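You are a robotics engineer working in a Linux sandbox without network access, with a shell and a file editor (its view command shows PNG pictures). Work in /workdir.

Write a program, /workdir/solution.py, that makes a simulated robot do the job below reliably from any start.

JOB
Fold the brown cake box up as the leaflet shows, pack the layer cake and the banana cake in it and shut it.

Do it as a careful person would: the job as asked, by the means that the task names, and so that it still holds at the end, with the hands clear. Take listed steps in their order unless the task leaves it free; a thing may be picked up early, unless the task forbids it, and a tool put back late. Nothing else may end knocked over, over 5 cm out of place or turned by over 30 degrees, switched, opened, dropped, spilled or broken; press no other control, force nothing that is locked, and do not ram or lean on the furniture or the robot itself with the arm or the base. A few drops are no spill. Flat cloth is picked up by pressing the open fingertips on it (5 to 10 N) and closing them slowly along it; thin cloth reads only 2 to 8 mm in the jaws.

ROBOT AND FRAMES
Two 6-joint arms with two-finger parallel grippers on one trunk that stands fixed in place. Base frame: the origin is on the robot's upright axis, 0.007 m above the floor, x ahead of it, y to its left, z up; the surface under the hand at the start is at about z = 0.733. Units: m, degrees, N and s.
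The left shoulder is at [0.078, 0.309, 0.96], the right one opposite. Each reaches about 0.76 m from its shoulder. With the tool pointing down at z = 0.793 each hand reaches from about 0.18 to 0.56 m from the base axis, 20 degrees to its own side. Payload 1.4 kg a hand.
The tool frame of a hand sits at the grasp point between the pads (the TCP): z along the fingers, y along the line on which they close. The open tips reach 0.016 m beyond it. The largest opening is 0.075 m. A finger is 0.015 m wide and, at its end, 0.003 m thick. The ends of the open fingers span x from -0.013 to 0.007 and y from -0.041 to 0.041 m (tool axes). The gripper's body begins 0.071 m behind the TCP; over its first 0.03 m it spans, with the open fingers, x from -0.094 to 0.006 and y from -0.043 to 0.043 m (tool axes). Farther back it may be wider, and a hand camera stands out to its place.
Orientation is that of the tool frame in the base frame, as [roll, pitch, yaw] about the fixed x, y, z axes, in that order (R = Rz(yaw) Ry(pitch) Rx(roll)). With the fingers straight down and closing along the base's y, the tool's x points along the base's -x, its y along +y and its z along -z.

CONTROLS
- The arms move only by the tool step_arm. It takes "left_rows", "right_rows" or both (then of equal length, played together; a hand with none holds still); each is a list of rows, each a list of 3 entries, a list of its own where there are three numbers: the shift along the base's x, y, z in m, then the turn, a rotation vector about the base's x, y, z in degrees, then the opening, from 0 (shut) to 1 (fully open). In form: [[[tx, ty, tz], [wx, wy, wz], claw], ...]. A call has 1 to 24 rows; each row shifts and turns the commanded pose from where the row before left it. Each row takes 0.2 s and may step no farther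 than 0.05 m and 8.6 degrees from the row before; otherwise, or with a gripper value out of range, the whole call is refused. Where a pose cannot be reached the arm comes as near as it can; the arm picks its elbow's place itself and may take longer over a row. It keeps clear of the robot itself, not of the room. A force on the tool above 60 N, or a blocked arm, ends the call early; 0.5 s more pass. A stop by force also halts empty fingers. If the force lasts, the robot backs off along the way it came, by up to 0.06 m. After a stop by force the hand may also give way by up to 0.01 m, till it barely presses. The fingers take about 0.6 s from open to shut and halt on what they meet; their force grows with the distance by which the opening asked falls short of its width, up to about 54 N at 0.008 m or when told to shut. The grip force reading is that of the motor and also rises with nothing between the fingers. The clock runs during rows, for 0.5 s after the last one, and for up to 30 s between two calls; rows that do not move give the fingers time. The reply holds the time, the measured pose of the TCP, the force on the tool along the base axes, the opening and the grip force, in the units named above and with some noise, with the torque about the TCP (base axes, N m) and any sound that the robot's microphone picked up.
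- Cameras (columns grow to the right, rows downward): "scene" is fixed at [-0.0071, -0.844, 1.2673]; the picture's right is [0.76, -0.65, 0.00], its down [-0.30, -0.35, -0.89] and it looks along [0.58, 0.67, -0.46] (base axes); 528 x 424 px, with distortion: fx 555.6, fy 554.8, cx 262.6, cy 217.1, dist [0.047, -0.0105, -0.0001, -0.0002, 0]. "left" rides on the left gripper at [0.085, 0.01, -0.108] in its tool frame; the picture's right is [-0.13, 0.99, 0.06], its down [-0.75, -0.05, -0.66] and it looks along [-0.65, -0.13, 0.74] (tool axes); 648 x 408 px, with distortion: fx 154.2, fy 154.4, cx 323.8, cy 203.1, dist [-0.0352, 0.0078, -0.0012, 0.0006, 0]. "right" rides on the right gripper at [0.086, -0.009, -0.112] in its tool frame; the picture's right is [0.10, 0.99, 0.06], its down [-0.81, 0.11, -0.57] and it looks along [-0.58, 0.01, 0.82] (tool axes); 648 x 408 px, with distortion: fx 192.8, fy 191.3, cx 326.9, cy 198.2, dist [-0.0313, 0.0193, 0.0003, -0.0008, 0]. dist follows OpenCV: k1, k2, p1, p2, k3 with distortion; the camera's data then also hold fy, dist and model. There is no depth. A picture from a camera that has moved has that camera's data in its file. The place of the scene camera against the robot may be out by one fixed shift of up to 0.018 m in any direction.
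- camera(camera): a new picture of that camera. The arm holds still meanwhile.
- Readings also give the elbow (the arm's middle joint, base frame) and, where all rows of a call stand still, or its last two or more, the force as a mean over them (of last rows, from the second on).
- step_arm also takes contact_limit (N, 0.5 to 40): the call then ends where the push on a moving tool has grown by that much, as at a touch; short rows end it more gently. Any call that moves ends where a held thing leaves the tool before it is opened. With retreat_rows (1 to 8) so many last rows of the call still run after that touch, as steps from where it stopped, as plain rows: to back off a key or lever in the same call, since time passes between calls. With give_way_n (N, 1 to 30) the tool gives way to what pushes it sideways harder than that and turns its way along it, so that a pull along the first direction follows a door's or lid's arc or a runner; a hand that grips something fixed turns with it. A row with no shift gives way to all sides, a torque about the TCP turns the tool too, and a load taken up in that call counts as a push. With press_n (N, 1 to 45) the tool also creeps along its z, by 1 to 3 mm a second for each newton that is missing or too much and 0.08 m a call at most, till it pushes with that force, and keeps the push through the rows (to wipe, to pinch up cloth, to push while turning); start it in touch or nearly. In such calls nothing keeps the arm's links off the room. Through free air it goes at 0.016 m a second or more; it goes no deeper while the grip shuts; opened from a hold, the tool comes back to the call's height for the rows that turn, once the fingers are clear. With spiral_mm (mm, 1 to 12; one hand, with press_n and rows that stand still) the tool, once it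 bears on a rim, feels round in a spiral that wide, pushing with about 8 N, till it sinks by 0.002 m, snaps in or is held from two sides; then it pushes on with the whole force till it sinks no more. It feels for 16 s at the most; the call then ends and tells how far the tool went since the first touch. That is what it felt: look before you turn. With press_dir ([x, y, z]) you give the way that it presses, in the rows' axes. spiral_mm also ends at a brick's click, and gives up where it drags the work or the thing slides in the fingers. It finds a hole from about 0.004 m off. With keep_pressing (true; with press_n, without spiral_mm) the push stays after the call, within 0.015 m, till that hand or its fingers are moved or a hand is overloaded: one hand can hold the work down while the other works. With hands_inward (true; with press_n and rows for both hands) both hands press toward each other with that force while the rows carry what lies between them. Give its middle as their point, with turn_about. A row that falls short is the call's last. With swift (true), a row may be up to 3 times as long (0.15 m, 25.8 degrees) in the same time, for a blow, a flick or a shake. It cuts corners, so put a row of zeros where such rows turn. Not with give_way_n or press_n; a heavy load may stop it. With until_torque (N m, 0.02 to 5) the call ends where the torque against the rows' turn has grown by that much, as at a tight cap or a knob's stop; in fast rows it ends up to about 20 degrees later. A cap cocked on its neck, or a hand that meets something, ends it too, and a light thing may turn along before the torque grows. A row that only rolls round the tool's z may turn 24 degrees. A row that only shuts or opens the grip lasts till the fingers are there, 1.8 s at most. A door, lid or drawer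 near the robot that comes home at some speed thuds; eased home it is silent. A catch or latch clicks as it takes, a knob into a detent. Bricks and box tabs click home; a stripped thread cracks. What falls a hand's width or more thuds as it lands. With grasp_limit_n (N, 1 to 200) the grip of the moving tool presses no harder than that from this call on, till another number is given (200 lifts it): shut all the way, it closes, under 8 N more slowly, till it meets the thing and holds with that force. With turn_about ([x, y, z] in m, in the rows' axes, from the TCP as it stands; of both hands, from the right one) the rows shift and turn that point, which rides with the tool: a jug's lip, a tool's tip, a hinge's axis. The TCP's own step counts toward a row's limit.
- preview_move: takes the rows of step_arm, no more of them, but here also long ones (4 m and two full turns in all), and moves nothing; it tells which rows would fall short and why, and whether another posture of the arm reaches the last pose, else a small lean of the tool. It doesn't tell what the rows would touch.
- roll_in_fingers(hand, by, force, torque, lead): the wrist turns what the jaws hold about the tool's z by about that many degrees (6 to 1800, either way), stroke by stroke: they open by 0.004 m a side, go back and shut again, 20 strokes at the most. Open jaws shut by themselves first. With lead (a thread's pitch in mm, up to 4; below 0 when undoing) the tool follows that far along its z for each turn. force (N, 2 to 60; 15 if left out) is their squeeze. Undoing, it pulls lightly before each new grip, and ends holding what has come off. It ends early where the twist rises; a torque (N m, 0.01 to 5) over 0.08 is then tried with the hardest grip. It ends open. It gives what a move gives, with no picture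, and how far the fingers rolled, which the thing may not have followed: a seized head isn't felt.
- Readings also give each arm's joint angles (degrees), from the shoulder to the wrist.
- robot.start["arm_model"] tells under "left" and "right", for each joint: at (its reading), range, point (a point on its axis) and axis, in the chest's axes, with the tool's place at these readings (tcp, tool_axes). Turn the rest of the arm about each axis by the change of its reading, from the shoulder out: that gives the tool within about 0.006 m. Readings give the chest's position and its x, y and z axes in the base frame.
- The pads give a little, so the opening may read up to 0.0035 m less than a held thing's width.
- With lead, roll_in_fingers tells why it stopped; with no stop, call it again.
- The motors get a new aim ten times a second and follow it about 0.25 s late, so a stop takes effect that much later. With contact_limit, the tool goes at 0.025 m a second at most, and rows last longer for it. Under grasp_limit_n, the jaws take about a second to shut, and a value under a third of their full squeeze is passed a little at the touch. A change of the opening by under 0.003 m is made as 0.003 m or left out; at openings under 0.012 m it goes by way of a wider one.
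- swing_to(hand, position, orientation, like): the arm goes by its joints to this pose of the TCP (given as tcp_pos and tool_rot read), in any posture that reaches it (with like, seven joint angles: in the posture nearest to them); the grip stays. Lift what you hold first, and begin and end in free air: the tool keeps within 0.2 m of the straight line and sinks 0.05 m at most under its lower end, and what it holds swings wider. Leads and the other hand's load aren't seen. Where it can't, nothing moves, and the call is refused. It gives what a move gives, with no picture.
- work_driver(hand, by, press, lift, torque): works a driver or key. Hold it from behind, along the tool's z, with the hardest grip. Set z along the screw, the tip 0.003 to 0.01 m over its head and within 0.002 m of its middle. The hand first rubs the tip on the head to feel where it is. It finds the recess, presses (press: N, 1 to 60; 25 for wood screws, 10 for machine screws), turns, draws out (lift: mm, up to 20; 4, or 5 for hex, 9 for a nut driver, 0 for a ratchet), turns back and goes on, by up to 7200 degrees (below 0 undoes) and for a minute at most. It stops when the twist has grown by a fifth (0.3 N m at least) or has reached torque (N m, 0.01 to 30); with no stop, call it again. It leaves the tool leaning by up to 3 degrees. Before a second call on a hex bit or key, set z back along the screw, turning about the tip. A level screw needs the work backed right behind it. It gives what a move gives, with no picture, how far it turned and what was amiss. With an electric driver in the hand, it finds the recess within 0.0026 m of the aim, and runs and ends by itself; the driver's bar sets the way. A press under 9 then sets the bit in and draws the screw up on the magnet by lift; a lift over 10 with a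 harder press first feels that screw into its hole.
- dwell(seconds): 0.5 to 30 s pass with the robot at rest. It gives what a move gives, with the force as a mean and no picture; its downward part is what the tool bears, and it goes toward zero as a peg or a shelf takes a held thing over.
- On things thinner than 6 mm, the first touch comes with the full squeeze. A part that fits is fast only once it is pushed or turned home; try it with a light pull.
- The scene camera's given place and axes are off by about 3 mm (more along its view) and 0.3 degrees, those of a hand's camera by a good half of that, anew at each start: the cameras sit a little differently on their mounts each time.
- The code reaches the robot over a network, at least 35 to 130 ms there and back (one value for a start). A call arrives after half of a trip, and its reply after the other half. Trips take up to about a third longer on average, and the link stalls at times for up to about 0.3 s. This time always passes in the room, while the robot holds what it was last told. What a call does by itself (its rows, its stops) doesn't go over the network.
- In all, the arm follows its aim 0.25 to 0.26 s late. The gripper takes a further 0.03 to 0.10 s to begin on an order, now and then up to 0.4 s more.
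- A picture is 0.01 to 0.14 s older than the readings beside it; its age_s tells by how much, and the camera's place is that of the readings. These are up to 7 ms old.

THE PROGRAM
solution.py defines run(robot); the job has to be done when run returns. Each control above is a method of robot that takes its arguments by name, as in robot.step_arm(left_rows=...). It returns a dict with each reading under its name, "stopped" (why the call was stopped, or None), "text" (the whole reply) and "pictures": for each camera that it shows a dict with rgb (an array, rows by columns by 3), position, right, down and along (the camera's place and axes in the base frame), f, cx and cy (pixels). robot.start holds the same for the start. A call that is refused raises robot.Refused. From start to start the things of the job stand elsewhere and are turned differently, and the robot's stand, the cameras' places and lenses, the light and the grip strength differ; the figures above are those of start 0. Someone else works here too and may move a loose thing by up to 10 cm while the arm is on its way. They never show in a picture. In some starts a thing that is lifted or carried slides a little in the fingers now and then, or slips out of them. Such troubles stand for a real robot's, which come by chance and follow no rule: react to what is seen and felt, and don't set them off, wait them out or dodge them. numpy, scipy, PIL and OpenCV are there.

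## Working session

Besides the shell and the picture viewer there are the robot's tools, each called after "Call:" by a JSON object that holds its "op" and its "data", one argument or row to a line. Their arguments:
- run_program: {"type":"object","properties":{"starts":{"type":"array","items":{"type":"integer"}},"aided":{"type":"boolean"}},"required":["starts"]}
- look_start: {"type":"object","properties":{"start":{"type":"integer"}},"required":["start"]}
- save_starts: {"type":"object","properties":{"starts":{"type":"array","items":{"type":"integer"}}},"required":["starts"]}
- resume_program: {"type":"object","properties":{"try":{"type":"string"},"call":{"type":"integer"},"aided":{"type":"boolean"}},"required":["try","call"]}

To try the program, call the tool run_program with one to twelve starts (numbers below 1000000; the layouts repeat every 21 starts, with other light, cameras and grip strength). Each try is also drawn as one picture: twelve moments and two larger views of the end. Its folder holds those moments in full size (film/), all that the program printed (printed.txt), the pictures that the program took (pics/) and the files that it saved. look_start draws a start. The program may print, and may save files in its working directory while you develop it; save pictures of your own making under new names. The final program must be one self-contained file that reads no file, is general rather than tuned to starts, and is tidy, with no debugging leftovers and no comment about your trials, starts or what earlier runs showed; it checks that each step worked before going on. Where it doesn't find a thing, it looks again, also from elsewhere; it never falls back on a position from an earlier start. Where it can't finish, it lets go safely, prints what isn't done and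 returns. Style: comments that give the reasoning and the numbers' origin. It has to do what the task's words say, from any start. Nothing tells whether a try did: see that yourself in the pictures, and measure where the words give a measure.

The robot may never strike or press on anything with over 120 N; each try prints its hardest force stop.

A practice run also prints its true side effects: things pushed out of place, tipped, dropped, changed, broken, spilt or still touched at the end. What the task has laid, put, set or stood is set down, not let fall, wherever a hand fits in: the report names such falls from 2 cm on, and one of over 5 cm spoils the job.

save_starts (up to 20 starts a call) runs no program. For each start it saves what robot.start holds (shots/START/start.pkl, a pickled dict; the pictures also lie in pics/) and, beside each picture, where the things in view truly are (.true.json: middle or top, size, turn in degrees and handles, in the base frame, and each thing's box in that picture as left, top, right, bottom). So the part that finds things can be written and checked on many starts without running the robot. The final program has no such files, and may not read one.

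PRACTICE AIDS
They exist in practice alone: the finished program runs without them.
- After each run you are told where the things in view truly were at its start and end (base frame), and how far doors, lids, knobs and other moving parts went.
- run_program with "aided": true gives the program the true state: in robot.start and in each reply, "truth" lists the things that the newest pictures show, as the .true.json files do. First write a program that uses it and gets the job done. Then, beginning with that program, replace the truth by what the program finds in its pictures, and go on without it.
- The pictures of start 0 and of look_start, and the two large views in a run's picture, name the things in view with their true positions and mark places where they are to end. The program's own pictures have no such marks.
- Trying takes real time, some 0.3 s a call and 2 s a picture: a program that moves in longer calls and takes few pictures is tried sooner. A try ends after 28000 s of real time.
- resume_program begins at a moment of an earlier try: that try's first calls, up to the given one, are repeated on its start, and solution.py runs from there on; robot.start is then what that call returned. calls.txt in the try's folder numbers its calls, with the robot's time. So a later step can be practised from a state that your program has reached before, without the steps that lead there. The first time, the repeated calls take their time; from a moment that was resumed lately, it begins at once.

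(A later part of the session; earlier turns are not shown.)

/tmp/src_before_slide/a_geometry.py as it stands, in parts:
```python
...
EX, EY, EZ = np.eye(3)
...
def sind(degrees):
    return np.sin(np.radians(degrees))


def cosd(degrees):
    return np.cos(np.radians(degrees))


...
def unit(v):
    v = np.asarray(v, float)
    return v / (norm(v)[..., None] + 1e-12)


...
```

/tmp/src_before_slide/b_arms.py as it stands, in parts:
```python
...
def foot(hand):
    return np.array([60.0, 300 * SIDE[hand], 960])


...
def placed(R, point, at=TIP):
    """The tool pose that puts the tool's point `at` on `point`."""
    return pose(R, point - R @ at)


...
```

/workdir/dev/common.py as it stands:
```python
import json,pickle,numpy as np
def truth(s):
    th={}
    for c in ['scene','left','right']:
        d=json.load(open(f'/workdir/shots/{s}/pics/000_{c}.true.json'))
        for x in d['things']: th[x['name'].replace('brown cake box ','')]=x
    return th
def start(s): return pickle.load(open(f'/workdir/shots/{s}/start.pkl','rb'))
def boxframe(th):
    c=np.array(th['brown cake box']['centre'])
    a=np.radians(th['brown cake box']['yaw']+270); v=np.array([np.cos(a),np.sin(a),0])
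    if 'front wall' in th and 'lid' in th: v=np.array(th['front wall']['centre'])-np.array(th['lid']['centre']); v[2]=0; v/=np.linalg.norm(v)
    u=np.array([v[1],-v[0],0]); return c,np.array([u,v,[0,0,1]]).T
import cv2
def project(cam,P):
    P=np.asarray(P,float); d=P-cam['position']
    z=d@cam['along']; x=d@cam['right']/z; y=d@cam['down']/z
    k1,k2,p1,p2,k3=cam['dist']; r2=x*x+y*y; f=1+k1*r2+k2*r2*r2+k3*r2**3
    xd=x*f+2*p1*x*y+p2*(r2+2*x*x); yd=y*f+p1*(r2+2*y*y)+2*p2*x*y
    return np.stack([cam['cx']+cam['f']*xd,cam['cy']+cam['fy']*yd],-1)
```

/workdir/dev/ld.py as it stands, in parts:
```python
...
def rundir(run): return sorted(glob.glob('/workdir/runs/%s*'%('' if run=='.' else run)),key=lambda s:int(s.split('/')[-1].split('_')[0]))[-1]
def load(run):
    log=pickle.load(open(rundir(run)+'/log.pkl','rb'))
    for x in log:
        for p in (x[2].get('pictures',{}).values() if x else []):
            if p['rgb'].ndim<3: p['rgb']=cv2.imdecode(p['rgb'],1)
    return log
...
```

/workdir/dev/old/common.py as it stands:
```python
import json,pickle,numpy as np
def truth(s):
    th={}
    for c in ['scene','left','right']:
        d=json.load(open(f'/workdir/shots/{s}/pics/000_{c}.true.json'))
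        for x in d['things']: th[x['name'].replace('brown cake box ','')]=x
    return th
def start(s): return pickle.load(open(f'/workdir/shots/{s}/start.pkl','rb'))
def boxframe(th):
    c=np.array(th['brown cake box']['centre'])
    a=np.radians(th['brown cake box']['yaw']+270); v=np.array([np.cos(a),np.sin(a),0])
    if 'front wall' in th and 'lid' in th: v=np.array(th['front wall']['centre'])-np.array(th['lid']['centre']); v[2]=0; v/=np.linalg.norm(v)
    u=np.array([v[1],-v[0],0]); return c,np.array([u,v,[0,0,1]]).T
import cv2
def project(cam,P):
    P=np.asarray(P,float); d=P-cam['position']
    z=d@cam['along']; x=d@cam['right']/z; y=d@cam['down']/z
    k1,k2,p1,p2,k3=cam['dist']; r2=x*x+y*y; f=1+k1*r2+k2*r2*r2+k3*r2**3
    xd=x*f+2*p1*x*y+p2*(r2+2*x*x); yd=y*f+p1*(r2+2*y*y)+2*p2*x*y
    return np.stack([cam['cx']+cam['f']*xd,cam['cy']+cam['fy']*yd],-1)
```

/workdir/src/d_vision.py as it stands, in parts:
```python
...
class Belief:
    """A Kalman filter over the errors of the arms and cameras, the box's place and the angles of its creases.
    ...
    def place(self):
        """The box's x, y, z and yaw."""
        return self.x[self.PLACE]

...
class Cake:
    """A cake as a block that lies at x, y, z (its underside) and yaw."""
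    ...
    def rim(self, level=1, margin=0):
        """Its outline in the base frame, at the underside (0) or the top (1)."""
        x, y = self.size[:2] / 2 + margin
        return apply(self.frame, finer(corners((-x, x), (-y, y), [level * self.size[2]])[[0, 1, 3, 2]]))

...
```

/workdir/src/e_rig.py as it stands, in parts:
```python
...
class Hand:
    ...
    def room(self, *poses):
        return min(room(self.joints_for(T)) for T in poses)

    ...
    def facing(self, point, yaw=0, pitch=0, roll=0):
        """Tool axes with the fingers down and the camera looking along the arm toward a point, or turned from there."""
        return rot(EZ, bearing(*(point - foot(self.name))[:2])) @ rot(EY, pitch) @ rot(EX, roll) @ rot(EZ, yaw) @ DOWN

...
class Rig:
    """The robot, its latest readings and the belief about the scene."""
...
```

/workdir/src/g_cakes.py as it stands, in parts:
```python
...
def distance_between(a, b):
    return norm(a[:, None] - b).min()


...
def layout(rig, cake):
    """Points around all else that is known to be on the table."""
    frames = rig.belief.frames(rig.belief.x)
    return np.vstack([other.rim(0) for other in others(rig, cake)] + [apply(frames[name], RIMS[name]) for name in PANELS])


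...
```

View /tmp/a.png

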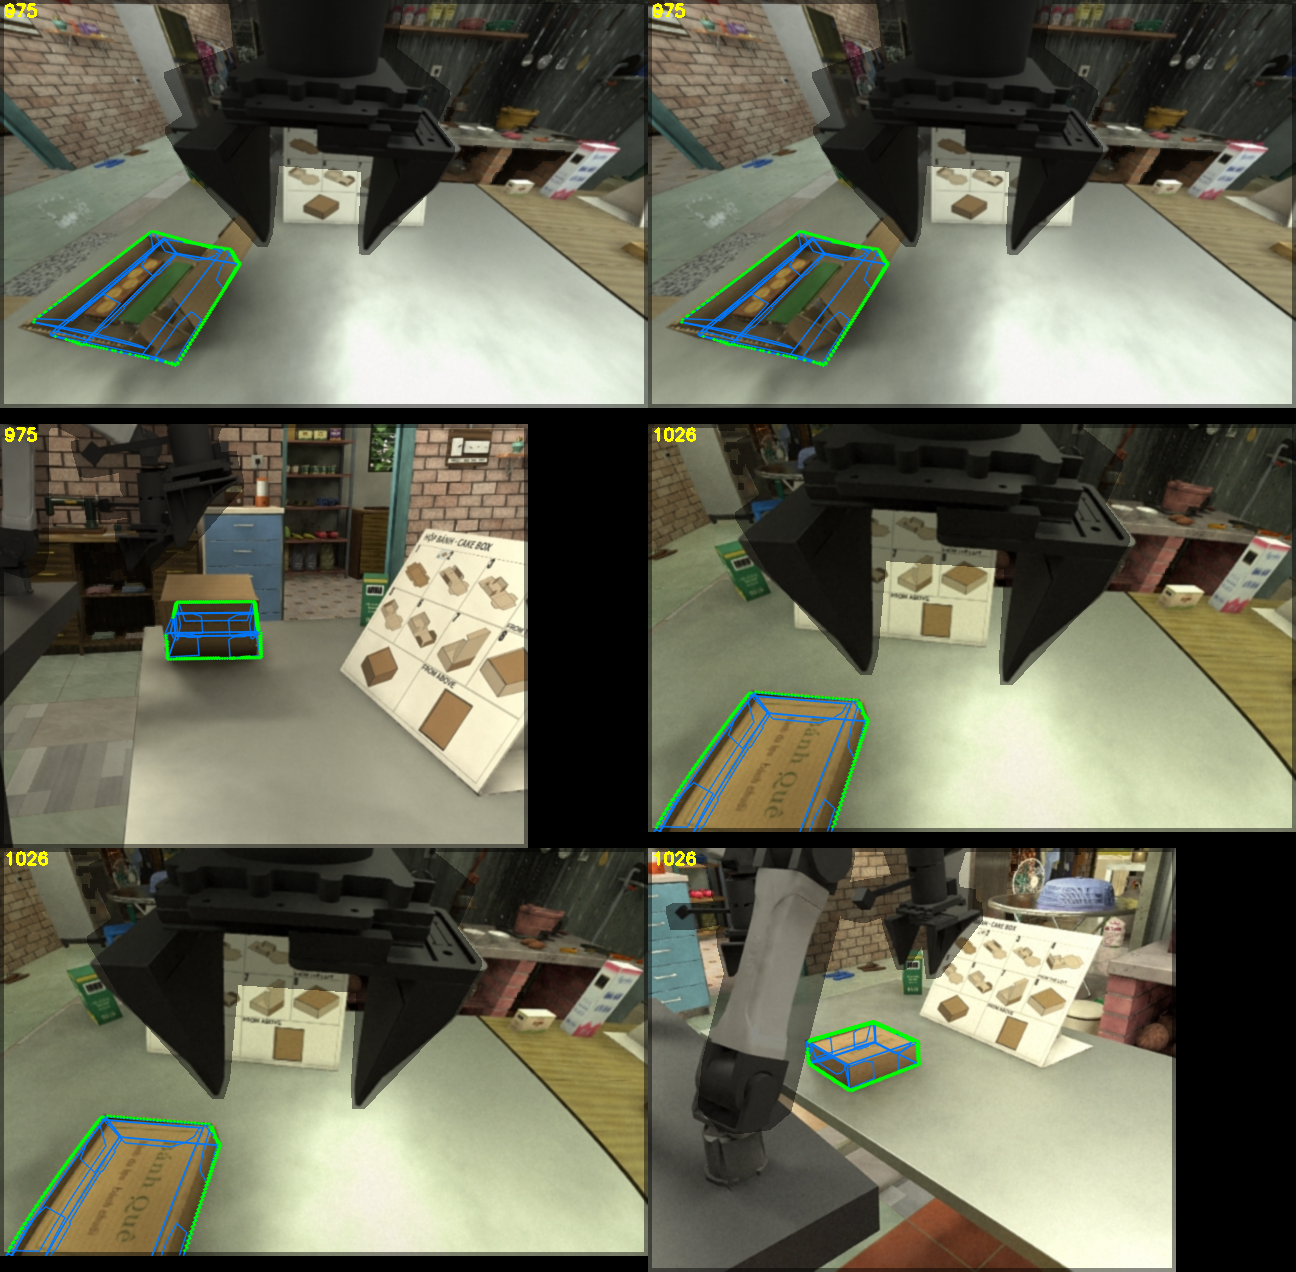

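```bash
cd /workdir/dev && cat ld.py | head -30; cat > t_r1.py <<'E'
from ld import *
import types
for run in ('091_start63','091_start84'):
    L=load(run); S,K=pickle.load(open(rundir(run)+'/states.pkl','rb')); st=pickle.loads(S[max(S)])
    rig=Rig(types.SimpleNamespace(start=L[0][2])); rig.belief=Belief(st['x'],st['cov']); z=rig.belief.place[2]-1.5
    cake=Cake('layer cake',714,145,z,99); rig.cakes={'b':Cake('banana cake',602,305,z,0)}
    middle = cake.frame[:3, 3]; away = unit((middle - foot("left")) * (1, 1, 0))
    print(run,rig.belief.x[:6].round(1),distance_between(cake.rim(0) - 30 * away, layout(rig, cake)))
    edge = middle + away / np.abs(2 * away @ cake.frame[:3, :3] / cake.size).max() + (cake.size[2] - 12) * EZ
    for lean in (40,45,50,55,60,70):
        print(lean,'%.0f'%(12*sind(lean+9)/cosd(lean+9)+8),[[max([d for d in range(-100,120,2) if rig.left.room(placed(rig.left.facing(middle,yaw,-lean),edge+d*away))>m]+[-999]) for m in (2,1)] for yaw in (108,-108)])
E
./py t_r1.py
```

```text
import glob,pickle,json,sys,time
for f in sorted(glob.glob('/workdir/src/[a-y]_*.py')): exec(compile(open(f).read(),f,'exec'))
np.set_printoptions(precision=1,suppress=True,linewidth=200)
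def rundir(run): return sorted(glob.glob('/workdir/runs/%s*'%('' if run=='.' else run)),key=lambda s:int(s.split('/')[-1].split('_')[0]))[-1]
def load(run):
    log=pickle.load(open(rundir(run)+'/log.pkl','rb'))
    for x in log:
        for p in (x[2].get('pictures',{}).values() if x else []):
            if p['rgb'].ndim<3: p['rgb']=cv2.imdecode(p['rgb'],1)
    return log
def reading(log,i):
    while 'left_tcp_pos' not in log[i][2]: i-=1
    return log[i][2]
def sheet(ims,nc=2,name='/tmp/a.png'):
    H=max(i.shape[0] for i in ims); W=max(i.shape[1] for i in ims); nc=min(nc,len(ims)); out=np.zeros((H*((len(ims)+nc-1)//nc),W*nc,3),np.uint8)
    for k,i in enumerate(ims): out[k//nc*H:k//nc*H+i.shape[0],k%nc*W:k%nc*W+i.shape[1]]=i
    cv2.imwrite(name,out)
from common import truth,start,boxframe
import common
TK = {'near side':'right side','far side':'left side','near front ear':'right front ear','far front ear':'left front ear','near back ear':'right back ear','far back ear':'left back ear',
      'front':'front wall','top':'wall top','inner':'inner wall','back':'back wall','lid':'lid','near wing':'right lid wing','far wing':'left lid wing','flap':'lid flap'}
def tplace(th):
    b = th['brown cake box']; yaw = (b['yaw'] + 360) % 360 - 180
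    pts = [(np.array(th[k]['pivot']) - b['centre'], a) for k, a in (('left side', 0), ('front wall', 90), ('right side', 180), ('back wall', 270)) if k in th]
    d = [((bearing(p[0], p[1]) - a - yaw + 180) % 360 - 180) for p, a in pts]
    return np.r_[np.array(b['centre']) * 1000, yaw + np.clip(np.sum(d) / (len(d) + 1),-.5,.5)]
def overlay(b,v,label=''):
    im=np.clip(v.rgb[...,::-1]*(0.55+0.45*v.clear[...,None]),0,255).astype(np.uint8).copy(); T=inv(b.camera(v)); fr=b.frames(b.x)
    for n in PANELS: cv2.polylines(im,[np.int32(16*v.project(apply(T@fr[n],RIMS[n])))],True,(255,120,0),1,cv2.LINE_AA,4)
    for p in b.outline(v,T,fr)[2]: cv2.circle(im,tuple(np.int32(16*p)),16,(0,255,0),-1,cv2.LINE_AA,4)
091_start63 [ 0.5 -1.   1.8 -2.5  2.7 -0.5] 69.73552524106836
40 22 [[-16, -6], [-16, -6]]
45 25 [[0, 10], [0, 10]]
50 28 [[12, 22], [12, 22]]
55 33 [[24, 32], [24, 32]]
60 39 [[32, 40], [32, 40]]
70 70 [[38, 48], [38, 48]]
091_start84 [ 0.4  0.1  1.3 -2.6  2.5 -0.8] 69.73552524106836
40 22 [[-12, -2], [-12, -2]]
45 25 [[4, 12], [2, 12]]
50 28 [[16, 26], [16, 24]]
55 33 [[26, 36], [26, 36]]
60 39 [[34, 44], [34, 42]]
70 70 [[42, 50], [40, 50]]
```

```bash
cd /workdir; ls; ls src dev; wc -l src/*; ls runs | tail -20
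```

```text
dev
pics
runs
shots
solution.py
src
start0
dev:
b.sh
ck.py
ckpt.py
comb.py
common.py
cv.py
cw.py
ed.py
gx.py
harness.py
ld.py
lg.py
mock.py
mocks.sh
mont.py
n.sh
old
old2
ov.py
ov2.py
pic.py
py
s.py
st.py
t_boxed.py
t_cake.py
t_cal.py
t_col.py
t_err.py
t_far.py
t_find.py
t_g10.py
t_g11.py
t_g12.py
t_g13.py
t_g3.py
t_g4.py
t_g5.py
t_g6.py
t_g7.py
t_g8.py
t_g9.py
t_gl.py
t_gl2.py
t_gl3.py
t_grasp.py
t_grip.py
t_grip2.py
t_l1.py
t_l2.py
t_lid.py
t_o1.py
t_o2.py
t_r1.py
t_s1.py
t_shape.py
t_sig.py
t_survey.py
t_sv.py
t_top.py
t_track.py
t_v1.py
t_v2.py
t_v3.py
t_v4.py
t_x.py
tab.py
top.py
tr.py
trb.py
x.py

src:
a_geometry.py
b_arms.py
c_blank.py
d_vision.py
e_rig.py
f_fold.py
g_cakes.py
h_lid.py
i_run.py
  107 src/a_geometry.py
  103 src/b_arms.py
   71 src/c_blank.py
  453 src/d_vision.py
  262 src/e_rig.py
  429 src/f_fold.py
  296 src/g_cakes.py
  195 src/h_lid.py
   34 src/i_run.py
 1950 total
090_start45
090_start54
090_start60
090_start61
090_start62
090_start63
090_start64
090_start65
090_start66
090_start67
090_start68
090_start69
091_start45
091_start53
091_start63
091_start64
091_start67
091_start69
091_start70
091_start84
```

```bash
cd /workdir; cat src/g_cakes.py
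```

```text
# ---------------------------------------------------------------- handling the cakes

def cake_grips(pitches, offsets=(0,), rolls=(0,), skews=(0,)):
    """Grips across a cake's width, in its frame, the plainest first. Leaning along the cake (pitch) costs nothing but
    room, till the camera nears the table at 45 degrees. Leaning across it (roll), the upper fingertip meets its side
    only up to 25 degrees."""
    grips = []
    for pitch, offset, roll, skew, turn in itertools.product(pitches, offsets, rolls, skews, (0, 180)):
        G = placed(rot(EZ, turn + skew) @ rot(EX, roll) @ rot(EY, -pitch) @ DOWN, np.array([offset, 0, 11 + 0.4 * abs(roll)]))
        if apply(G, CAMERA_LUMP)[:, 2].min() > 15 + 0.5 * abs(roll):
            grips.append((abs(pitch - 3) + abs(offset) / 2 + 15 * bool(offset) + 4 * abs(roll) + 4 * abs(skew), G))
    return [G for _, G in sorted(grips, key=lambda grip: grip[0])]


PLAIN_GRIPS = cake_grips(range(-10, 36, 5))  # with these the gripper's body clears the box's walls
# Held gently, a cake turns out of the jaws unless they take it squarely by its middle. So the other grips only drag it.
LIFTING_GRIPS = cake_grips(range(-20, 46, 5), (0, -8, 8))
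DRAGGING_GRIPS = cake_grips((0, 15, 30, 40, 45), range(-40, 41, 20), (0, -10, 10, -18, 18, -25, 25), (0, -12, 12))
HAND_CLOUD = np.vstack([np.linspace(a, b, 5) for lump in hand_shapes(JAWS) + [CAMERA_LUMP] for a, b in itertools.combinations(lump, 2)])


def clears(T, frame, size):
    """Whether the hand keeps 8 mm off a block that stands on a frame."""
    return (np.abs(apply(inv(frame) @ T, HAND_CLOUD)) > np.multiply(size, (0.5, 0.5, 1)) + 8).any(1).all()


def first_grip(rig, cake, grips, *frames, margin=3):
    """The first of the grips that the left hand can make at all of these places of a cake, and just above them."""
    box = rig.belief.box, (2 * HALF_U, 2 * HALF_V, WALL * sind(rig.belief.folds["far side"]))
    blocks = [box] + [(other.frame, other.size) for other in others(rig, cake)]

    def possible(F, T):
        if room(solve("left", T)) < margin - 4 or rig.left.room(T, shift(0, 0, 40) @ T) < margin:  # the quick test first
            return False
        return in_box(rig, F) or all(clears(T, *block) for block in blocks)

    return next((G for G in grips if all(possible(F, F @ G) for F in frames)), None)


def others(rig, cake):
    return [other for other in rig.cakes.values() if other.name != cake.name]


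def in_box(rig, frame):
    return (np.abs(apply(inv(rig.belief.box), frame[:3, 3])[:2]) < (HALF_U, HALF_V)).all()


def distance_between(a, b):
    return norm(a[:, None] - b).min()


def in_the_way(cake):
    """Whether it lies where the left hand is to work, almost flat and up to 345 before the box's middle; or so near
    the box's last place that the open hand would not get round it."""
    rim = cake.rim()[:, :2]
    return (rim < np.add(FRONT_SPOT, (115, 345))).all(1).any() or (rim < np.add(LID_SPOT, (130, 135))).all(1).any()


def survey(rig, names):
    """Finds these cakes on the table, looking from more places as needed. Gives the pictures."""
    # The fingers hide what lies straight beyond them, so the hand looks sideways and has the far table beside them.
    places = [(510, 90, -66), (540, 270, -85), (520, 200, 100), (420, 0, -45), (540, 330, 85), (470, 360, -85), (500, 40, 90)]
    missing, views = list(names), []
    for i in tries(12, "the " + " or the ".join(names) + " cannot be found"):
        x, y, yaw = places[i % len(places)]
        point = np.array([x, y, 0.0])
        rig.left.overlook(point, rig.left.facing(point, yaw, -15), 220)
        views.append(rig.view("left"))
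        for name in missing[:] if i > 1 else ():
            cake, sureness = find_cake(rig.belief, views[-3:], name)  # older pictures may show it where it no longer is
            if sureness > 0.76 - 0.03 * i:
                rig.cakes[name] = cake
                missing.remove(name)
            elif sureness > 0.2 and i % 3 == 2:  # closer looks at what may be it, from both sides because of glare
                places[i + 1:i + 1] = [(*cake.numbers[:2], side) for side in (70, -70)]
        if not missing:
            return views


def bare_table(rig, views, cake):
    """The grid's cells that some picture shows as even grey, and those that this cake will leave free."""
    bare = np.zeros(GRID.shape[:2], bool)
    for view in views:
        light = np.log(view.rgb.sum(-1) + 24)
        uneven = cv2.morphologyEx(light, cv2.MORPH_GRADIENT, np.ones((3, 3))) > 0.12
        free = np.float32((norm(view.hue) < 0.12) & ~uneven) + cake.patch(view, inv(rig.belief.camera(view)), 25)
        bare |= np.multiply(*from_above(rig.belief, view, free, cake.numbers[2])) > 0.5
    return bare


def layout(rig, cake):
    """Points around all else that is known to be on the table."""
    frames = rig.belief.frames(rig.belief.x)
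    return np.vstack([other.rim(0) for other in others(rig, cake)] + [apply(frames[name], RIMS[name]) for name in PANELS])


def clutter(bare, cake):
    """The share of the ground under and around a cake that is not seen to be bare."""
    points = np.vstack([cake.rim(0, margin) for margin in range(-20, 16, 5)])
    return 1 - bare[tuple(np.int32(np.round((points - GRID[0, 0])[:, :2] / CELL)).T)].mean()


def liftable(rig, cake):
    return [G for G in LIFTING_GRIPS if first_grip(rig, cake, [G], cake.frame) is not None]


def parking(rig, cake, bare):
    """A grip to lift the cake by, and a place for it: out of the way, on bare table, and easy to take it from."""
    grips = liftable(rig, cake)
    # The way from the arm to the other cake has to stay free, too.
    lanes = [other.rim(0) + t * (foot("left") - other.frame[:3, 3]) * (1, 1, 0) for other in others(rig, cake) for t in (0.07, 0.14)]
    taken, spots = np.vstack([layout(rig, cake)] + lanes), []
    for x, y, turn in itertools.product(range(580, 641, 10), range(140, 321, 15), (0, -20, 20)) if grips else ():
        spot = Cake(cake.name, x, y, cake.numbers[2], bearing(*(x, y) - foot("left")[:2]) + turn, cake.numbers[4] + 12)
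        if norm((spot.frame - cake.frame)[:2, 3]) > 20 and not in_the_way(spot) and (gap := distance_between(spot.rim(0), taken)) > 25:
            # Low y keeps off the table's end, and leaves room beside it for the other cake.
            spots.append((3000 * clutter(bare, spot) + 2 * x + y + abs(turn) - 3 * min(gap, 45), spot.frame))
    for (_, F), turn in itertools.product(sorted(spots, key=lambda spot: spot[0]), (0, 180)):
        handy = first_grip(rig, cake, PLAIN_GRIPS[-6:-2], F, margin=3.5) is not None  # even if it lands a little off
        if handy and (G := first_grip(rig, cake, grips, F @ pose(rot(EZ, turn)))) is not None:
            return G, F @ pose(rot(EZ, turn))


def dragging(rig, cake, bare):
    """A grip and a short way over bare table, in the cake's frame, that bring it within easy reach. Swinging it about
    a point of its long axis comes first, since that works even if it is loose in the jaws."""
    taken, ways = layout(rig, cake), []
    least = min(15, distance_between(cake.rim(0), taken) - 2)
    for pivot, turn, pull in itertools.product((0, -60, 60, -150, 150), range(-90, 91, 15), range(-90, 91, 15)):
        way = [shift(pivot, 0, 0) @ pose(rot(EZ, t * turn)) @ shift(t * pull - pivot, 0, 0) for t in np.linspace(0.2, 1, 5)]
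        swept = [cake.moved(cake.frame @ step) for step in way]
        if first_grip(rig, cake, PLAIN_GRIPS[-2:], swept[-1].frame) is not None:
            if min(distance_between(place.rim(0), taken) for place in swept) > least:
                effort = norm(way[-1][:3, 3]) + abs(pull) + abs(turn) / 2 + 40 * in_the_way(swept[-1])
                ways.append((effort + 300 * sum(clutter(bare, place) for place in swept), way))
    for margin in (3, 2):  # near full stretch the hand falls short, but the open jaws make up for some of it
        grips = [G for G in DRAGGING_GRIPS if first_grip(rig, cake, [G], cake.frame, margin=margin) is not None][:12]
        for _, way in sorted(ways, key=lambda way: way[0])[:60]:
            if (G := first_grip(rig, cake, grips, *[cake.frame @ step for step in way], margin=margin)) is not None:
                return G, way


def raking(rig, cake):
    """For a cake beyond all grips: poses that hook the shut fingers 12 deep over its far side and draw it 50 nearer.
    Leaning gives them the reach, and up to 60 degrees the cake slides rather than let them ride over it."""
    middle = cake.frame[:3, 3]
    away = unit((middle - foot("left")) * (1, 1, 0))
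    if distance_between(cake.rim(0) - 30 * away, layout(rig, cake)) > 25:
        edge = middle + away / np.abs(2 * away @ cake.frame[:3, :3] / cake.size).max() + (cake.size[2] - 12) * EZ
        for lean, yaw in itertools.product(range(39, 61, 3), (108, -108)):
            slope = sind(lean + 9) / cosd(lean + 9)  # a finger's back tapers by 9 degrees
            way = [placed(rig.left.facing(middle, yaw, -lean), edge + (12 * slope + 8) * away),
                   placed(rig.left.facing(middle, yaw, 12 - lean), edge - 38 * away)]
            if rig.left.room(*way) > 2:
                return way


def holds(hand, width):
    """Whether the jaws have a cake of this width. Empty, they read up to 0.3 N."""
    return hand.width > width - 8 and hand.squeeze > 0.6


def grip_gently(hand, width, wary, squeeze):
    """Closes in on a cake, which may be met from the opening `wary` on, till the jaws press it with about this force."""
    # A force limit is passed at the touch, so the jaws go by width instead, and press with 6 N for each mm that they
    # fall short. But they step by 3 mm at the least. So near the cake they go back by 5 before each two steps, which
    # takes them 1 mm farther. A step is asked for as 2.2 mm, so that one cut short by the cake prompts no other.
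    touches = 0
    for _ in range(45):
        hand.move(gap=min(hand.width - 2.2, hand.gap - 0.2))  # an order that is the same as the last is ignored
        touches += hand.squeeze > 1.5
        if hand.squeeze > squeeze or touches > 6:
            return
        if hand.width < width - 7:
            break
        if hand.width < wary + 3 or hand.squeeze > 1:
            hand.move(gap=hand.width + (4 if touches and squeeze > 5 else 5))  # 1 mm never gives much over 5 N
            hand.move(gap=hand.width - 2.2)
    raise Upset


def take_cake(rig, cake, grip, squeeze):
    """Takes a last look from just above the cake, in case it has been moved, and grips it. Gives where it lies."""
    hand = rig.left
    hand.travel(shift(0, 0, 36) @ cake.frame @ grip, JAWS)
    view = rig.view(hand.name)
    seen, quality = fit_cake(rig.belief, [view], cake, (4, 4, 0, 3, 0), in_box(rig, cake.frame))
    change, sight = seen.numbers - cake.numbers, unit((cake.frame - rig.belief.camera(view))[:3, 3])
    if sight[2] > -0.7:  # a grazing view tells where the cake is, but not how far off
        change[:3] -= sight * (sight @ change[:3])
    if quality < 0.1 or norm(change) > 18:
        raise Upset
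    frame, width, (skew, _, roll) = Cake(cake.name, *cake.numbers + change).frame, cake.size[1], np.abs(grip[:3, 1])
    hand.move(shift(0, 0, 36) @ frame @ grip, width + 18 if in_box(rig, frame) else JAWS)
    if not hand.lower(frame @ grip):
        raise Upset
    wary = width + 4 + 25 * (skew + roll)  # 25 mm is about how long and how wide the fingers lie against it
    # Leaning jaws sink till the lower finger is on the table, so that the upper one gets well down the cake's side.
    hand.move(shift(0, 0, -30 * roll) @ hand.goal, min(hand.gap, wary + 7))
    grip_gently(hand, width, wary, squeeze)
    return frame


def leave_cake(rig, cake, frame):
    rig.left.move(gap=rig.left.width + (10 if in_box(rig, frame) else 16), push=NONE)
    rig.left.move(shift(0, 0, 60) @ rig.left.goal, speed=80)
    rig.cakes[cake.name] = cake.moved(frame)


def carry_cake(rig, cake, grip, target, height):
    """Takes a cake to a target at this height and sets it down; or back where it lay, if something is in the way."""
    # It dents from 7 N on. Under 3 N lifts it as a rule, so only pads that have lost a cake twice get more than 4.5.
    hand, home = rig.left, take_cake(rig, cake, grip, 4.5 if rig.slips < 2 else 5.8)
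    hand.move(shift(0, 0, 14) @ hand.goal, speed=60)
    hand.settle(9)
    for frame in (target, home):
        hand.travel(shift(0, 0, height) @ frame @ grip, height=height + 8)
        if not holds(hand, cake.size[1]):
            rig.slips += 1
            break
        if hand.lower(frame @ grip):
            hand.move(push=-2 * EZ)  # so that it bears on the ground before the jaws open
            return leave_cake(rig, cake, frame)
    raise Upset


def drag_cake(rig, cake, grip, way):
    hand, home = rig.left, take_cake(rig, cake, grip, 3)
    hand.move([home @ step @ inv(home) @ hand.goal for step in way], speed=40)
    leave_cake(rig, cake, home @ way[-1])


def rake_cake(rig, hooked, drawn):
    rig.left.travel(shift(0, 0, 25) @ hooked, 0, 50)
    rig.left.settle(3)
    rig.left.lower(hooked)
    rig.left.move(drawn, speed=40)
    rig.left.move(shift(0, 0, 40) @ drawn, speed=80)


def put_aside(rig, cake, views):
    """Lifts a cake to a better place, or drags it nearer if it is too far off for that. Gives whether there was a way."""
    bare = bare_table(rig, views, cake)
    with attempt(rig.left):
        if plan := parking(rig, cake, bare):
            line = np.linspace(cake.frame[:3, 3], plan[1][:3, 3], 20)
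            carry_cake(rig, cake, *plan, 12 if all(distance_between(line, other.rim(0)) > 80 for other in others(rig, cake)) else 44)
        elif not liftable(rig, cake) and (plan := dragging(rig, cake, bare)):
            drag_cake(rig, cake, *plan)
        elif not liftable(rig, cake) and (plan := raking(rig, cake)):
            rake_cake(rig, *plan)
    return bool(plan)


def make_room(rig, names=CAKES):
    """Moves the cakes that lie in the way of the folding, or too far off for a plain grip."""
    for _ in tries(12, "the cakes do not stay out of the way"):
        views = survey(rig, names)
        cakes = [rig.cakes[name] for name in names]
        due = [cake for cake in cakes if in_the_way(cake) or first_grip(rig, cake, PLAIN_GRIPS, cake.frame) is None]
        if not due:
            return rig.left.rest()
        # Lifting clears the way for dragging, and the farther cake takes up the spare room. Where there is none, even
        # a cake that lies well has to move over.
        order = sorted(cakes, key=lambda cake: (cake not in due, not liftable(rig, cake), -cake.numbers[0]))
        if not any(put_aside(rig, cake, views) for cake in order):
            raise Failed("the cakes cannot be put out of the way")


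def pack(rig, name, v):
    """Lays a cake across the box at v, and sees that it lies clear of where the wings and the flap go in."""
    hand = rig.left

    def meant(turn=0):
        return Cake(name, *apply(rig.belief.box, (0, v, CARD / 2)), rig.belief.place[3] + turn, rig.cakes[name].numbers[4])

    for _ in tries(9, f"the {name} does not get into the box"):
        rig.look(hand, 0, 30)
        cake, quality = fit_cake(rig.belief, rig.views[:1], meant(), (10, 10, 0, 8, 0), True)
        if quality < 0.2 or not in_box(rig, cake.frame):
            slide_box(hand, LID_SPOT)
            views, cake = survey(rig, [name]), rig.cakes[name]
        elif (np.abs(apply(inv(meant().frame), cake.rim())[:, :2]) < (78, 34)).all():
            rig.cakes[name] = cake
            return
        targets = meant().frame, meant(180).frame
        if plan := next(((G, T) for G in PLAIN_GRIPS for T in targets if first_grip(rig, cake, [G], cake.frame, T) is not None), None):
            with attempt(hand):
                carry_cake(rig, cake, *plan, 12 if in_box(rig, cake.frame) else 70)
        elif not in_box(rig, cake.frame):
            if cake.numbers[1] < 160:  # someone has pushed it behind the box
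                slide_box(hand, np.subtract(LID_SPOT, (0, 120)))
            put_aside(rig, cake, views)
            make_room(rig, [name])
```

```bash
cd /workdir; cat src/h_lid.py src/i_run.py
```

```text
# ---------------------------------------------------------------- the lid

def hold_front(rig):
    """The left hand holds the front wall lightly, or the box would tip or slide when its lid is pushed.
    It leads a box that has strayed back to its spot, since only there can the right arm get behind it."""
    hand, grip = rig.left, placed(aim((0.35, 0, -1), EY), np.array([-25, 78, 32]))
    hand.travel(rig.belief.box @ grip, 30)
    hand.settle(2)
    hand.move(gap=7)
    if norm(rig.belief.place[:2] - LID_SPOT) > 30 or abs(rig.belief.place[3]) > 10:
        rig.belief.place[[0, 1, 3]] = *LID_SPOT, 0
        hand.move(rig.belief.box @ grip, speed=60)
        hand.settle(2)


def from_behind(rig, tilt, point):
    """The right hand's pose with its shut fingers on a point, leaning back by `tilt`."""
    return rig.at((0.3, sind(tilt), -cosd(tilt)), EY, point)


def on_lid(rig, back, lid, r, gap=0):
    """The right hand's pose on the lid's outer face, r from its hinge."""
    return from_behind(rig, np.interp(back, (60, 90), (58, 50)), outside("lid", -10, LID_V - r, 1.5 + gap, back=back, lid=lid))


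def push_lid(rig, stations):
    """Leads the lid through stations of (back wall's angle, lid's angle, fingertip's distance from the hinge)."""
    for a, b in zip(stations, stations[1:]):
        rig.right.move([on_lid(rig, *between) for between in np.linspace(a, b, 3)[1:]], push=rig.right.needed(6), speed=100)
        if norm(rig.right.miss) > 25:
            raise Upset


def lift_by_flap(rig, flap):
    """Lifts the lid by its flap as far as the two arms leave room; it springs back to a gap that takes a finger."""
    hand = rig.right

    def grip(way, back, lid, flap):
        frame = rig.belief.box @ panel_frames(dict(back=back, lid=lid, flap=flap))["flap"]
        return frame @ placed(aim((0.35, 1, 0), way * EZ), np.array([0, FLAP_V - 22, 0]))

    stations = [(0, 0, flap), (0, 0, 100), (7, 5, 100), (12, 10, 100), (18, 17, 100), (25, 21, 100)]
    way = hand.way_round(lambda way: [grip(way, *station) for station in stations])
    hand.travel(grip(way, *stations[0]), 40)
    hand.move(gap=0)
    hand.move([grip(way, *station) for station in stations], speed=100)
    rig.dwell(4)
    hand.move(grip(way, 12, 5, 75))
    hand.move(gap=50)
    hand.move(hand.goal @ shift(0, 0, -30))


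# The back wall and the lid give alike at first; then the wall stands against the ears and the lid alone turns.
RISING = [(14, 11, 135), (25, 18, 135), (42, 15, 135), (60, 12, 135), (80, 12, 135)]


def stand_back_wall(rig, back, lid):
    """Gets the right hand's fingers under the lid and pushes it up till the back wall stands."""
    hand = rig.right
    if back + lid < 20:
        hand.travel(from_behind(rig, 58, (-10, FLAP_V - 48, 25)), 0, 120)
        hand.move(from_behind(rig, 58, (-10, FLAP_V - 23, 6)))
        hand.settle(2)
        hand.move(from_behind(rig, 58, (-10, FLAP_V + 15, 6)), speed=80)
    else:
        hand.travel(shift(*-70 * rig.belief.box[:3, 1]) @ on_lid(rig, back, lid, 135), 0, 240)
        hand.move(on_lid(rig, back, lid, 135, 2), speed=100)
    ahead = [station for station in RISING if sum(station[:2]) > back + lid + 8]
    push_lid(rig, [(back, lid, 135), *ahead, (90, max(back + lid - 90, 20), 135)])
    rig.dwell(4)


def look_at_lid(rig):
    """The lid's angle shows by where its end is over the table, so the right hand looks from high above that."""
    rig.left.rest()
    rig.right.move(rig.right.raised(rig.right.goal, 240))
    folds = rig.look(rig.right, 40, -170, rot(EY, -10) @ DOWN, 270)
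    rig.right.travel(placed(aim((0.3, 0.5, -0.87), EY), np.r_[LID_SPOT, rig.belief.place[2]] + (-40, -420, 150)), height=240)
    return folds


def raise_lid(rig):
    for _ in tries(5, "the lid does not come up"):
        folds = rig.belief.folds
        if folds["back"] > 30:
            return
        with attempt(rig.right, rig.left):
            if rig.left.gap > 10:
                hold_front(rig)
            if outside("lid", 0, FLAP_V, **folds)[2] < 12:
                for name, angle, sigma in (("back", 8, 4), ("lid", 3, 3), ("flap", None, 3)):
                    rig.belief.expect(name, angle, sigma)
                lift_by_flap(rig, folds["flap"])
                rig.look(rig.right, 0, -280)
                continue
            rig.belief.expect("back", 42, 15)
            rig.belief.expect("lid", 6, 3)
            stand_back_wall(rig, folds["back"], folds["lid"])
            rig.right.move([on_lid(rig, back, 5, 135) for back in (75, 60, 45)], push=NONE, speed=100)
            rig.right.move(shift(*-90 * rig.belief.box[:3, 1]) @ rig.right.goal)
            rig.left.move(gap=30)
        look_at_lid(rig)


def before_front(rig, v, z):
    return rig.at((0.2, -1, -0.7), EY, (-10, v, z))


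def lower_lid(rig, back, lid):
    """Bends the lid down till the right hand alone can keep it so, with the flap still well above the front wall.
    Up to then the box would slide off, so the left hand stops it. Gives the lid's angle."""
    left, upright = rig.left, back + lid < 100
    if upright:
        hold_front(rig)
        stand_back_wall(rig, back, lid)
        left.move(gap=30)
        left.move(shift(0, 0, 45) @ left.goal)
        left.move([shift(*60 * rig.belief.box[:3, 1]) @ left.goal, before_front(rig, 135, 40)], [30, 0])
    else:
        left.travel(before_front(rig, 150, 40), 0)
    left.move(before_front(rig, 84, 36), speed=60)
    left.settle(2)
    if not upright:
        stand_back_wall(rig, back, lid)
    push_lid(rig, [(90, max(back + lid - 90, angle), r) for angle, r in ((20, 135), (33, 110), (48, 85), (58, 85), (66, 85))])
    rig.dwell(6)
    left.move(before_front(rig, 140, 50))
    left.move(before_front(rig, 140, 130), JAWS)
    rig.belief.expect("back", 89, 2)
    rig.belief.expect("lid", max(back + lid - 90, 66), 8)
    rig.track([rig.view("left"), rig.view("scene")])
    return rig.belief.folds["back"] + rig.belief.folds["lid"] - 90


def on_top(lid, gap=0):
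    return outside("lid", 10, FLAP_V + 42, gap, back=90, lid=lid)


def over_lid(rig, lid, tilt, gap):
    return rig.at((0.25, -sind(tilt), -cosd(tilt)), (0, cosd(tilt), -sind(tilt)), on_top(lid), fingertip(-1, gap))


def tuck_flap(rig, lid, flap):
    """The left hand forks over the lid's corner, bends the flap in past square and leads it down behind the front wall."""
    left, right = rig.hands

    def fork(lid, flap):
        a, b = on_top(lid, 4), outside("flap", 10, FLAP_V - 30, back=90, lid=lid, flap=flap)
        return rig.at(np.cross(unit(b - a), EX) + 0.2 * EX, b - a, (a + b) / 2), norm(b - a)

    T, gap = fork(lid - 7, flap)
    left.move(T @ shift(0, 0, -25), gap)
    left.settle(3)
    left.move(T, speed=50)
    # The left hand now pushes the box backward, so the right one leaves the lid and backs the box instead.
    right.move([on_lid(rig, 90, lid - 6, 70, 30), on_lid(rig, 90, lid - 6, -20, 35), from_behind(rig, 50, (10, -110, 40))], push=NONE)
    right.move(from_behind(rig, 50, (10, -84, 40)), speed=50)
    for angle, flap in ((57, 80), (56, 95), (55, 110), (55, 118), (55, 118), (62, 116), (68, 114), (73, 112), (77, 108), (80, 104)):
        T, gap = fork(max(angle, lid - 13), flap)
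        right.move(push=right.needed(8))
        left.contact = fingertip(1, gap)
        left.move(T, gap, left.needed(8), speed=50)
    # The lid would spring up again, so the finger on it presses on while the other one lets the flap onto the wall.
    press_lid(rig, [(81, 22, 52), (83, 10, 54), (85, 2, 70)])


def press_lid(rig, stations):
    """One finger presses the lid through stations of (angle, hand's lean, opening) and on down till it is flush.
    By then the hand leans so that the other finger can't land on the front wall."""
    left, right = rig.hands
    for angle, tilt, gap in stations + [(angle, -8, 70) for angle in (87, 89, 89.5, 90, 90)]:
        if angle == 90 and right.push.any():  # freed later, the back wall would spring out and lift the lid again
            right.move(from_behind(rig, 50, (10, -200, 60)), push=NONE)
        push, left.contact = left.needed(14) * (0.3, 0.3, 1), fingertip(-1, gap)
        left.move(over_lid(rig, angle, tilt, gap), gap, push, speed=50)
    rig.dwell(6)
    left.move(shift(0, 0, 90) @ left.goal, push=NONE)


def shut(rig):
    for _ in tries(5, "the lid does not stay shut"):
        folds = look_at_lid(rig)
        ajar = 180 - folds["back"] - folds["lid"]
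        if ajar < 3:
            return
        with attempt(*rig.hands):
            if ajar < 12:  # so low, the flap can only be inside
                rig.left.travel(over_lid(rig, 86 - ajar, -8, 70), 70, 100)
                press_lid(rig, [(90 - ajar, -8, 70)])
            else:
                tuck_flap(rig, lower_lid(rig, folds["back"], folds["lid"]), folds["flap"])
        for name, sigma in (("back", 15), ("lid", 20), ("flap", 14)):
            rig.belief.expect(name, 90, sigma)


# ---------------------------------------------------------------- the job

# The folds follow the leaflet's order. The cakes lie side by side with a finger's room between them and the walls.
STEPS = [
    ("find the box", find_box),
    ("make room for folding", make_room),
    ("fold up the sides", fold_sides),
    ("fold in the ears", fold_ears),
    ("roll and lock the front wall", fold_front),
    ("fold the wings and the flap", fold_wings_and_flap),
    ("raise the back wall and the lid", raise_lid),
    ("pack the layer cake", lambda rig: pack(rig, "layer cake", -37)),
    ("pack the banana cake", lambda rig: pack(rig, "banana cake", 28)),
    ("shut the box", shut),
]


def run(robot):
    rig, left_to_do = Rig(robot), list(STEPS)
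    try:
        while left_to_do:
            left_to_do[0][1](rig)
            left_to_do.pop(0)
        print("The box is folded, packed and shut.")
    except (Failed, robot.Refused) as why:
        print(f"Stopped, because {why}. Not done:", ", ".join(name for name, _ in left_to_do))
        for hand in rig.hands:
            with suppress(Failed, robot.Refused):
                hand.let_go()
    for hand in rig.hands:
        with suppress(Failed, robot.Refused):
            hand.rest(240 if left_to_do else CLEAR)
```

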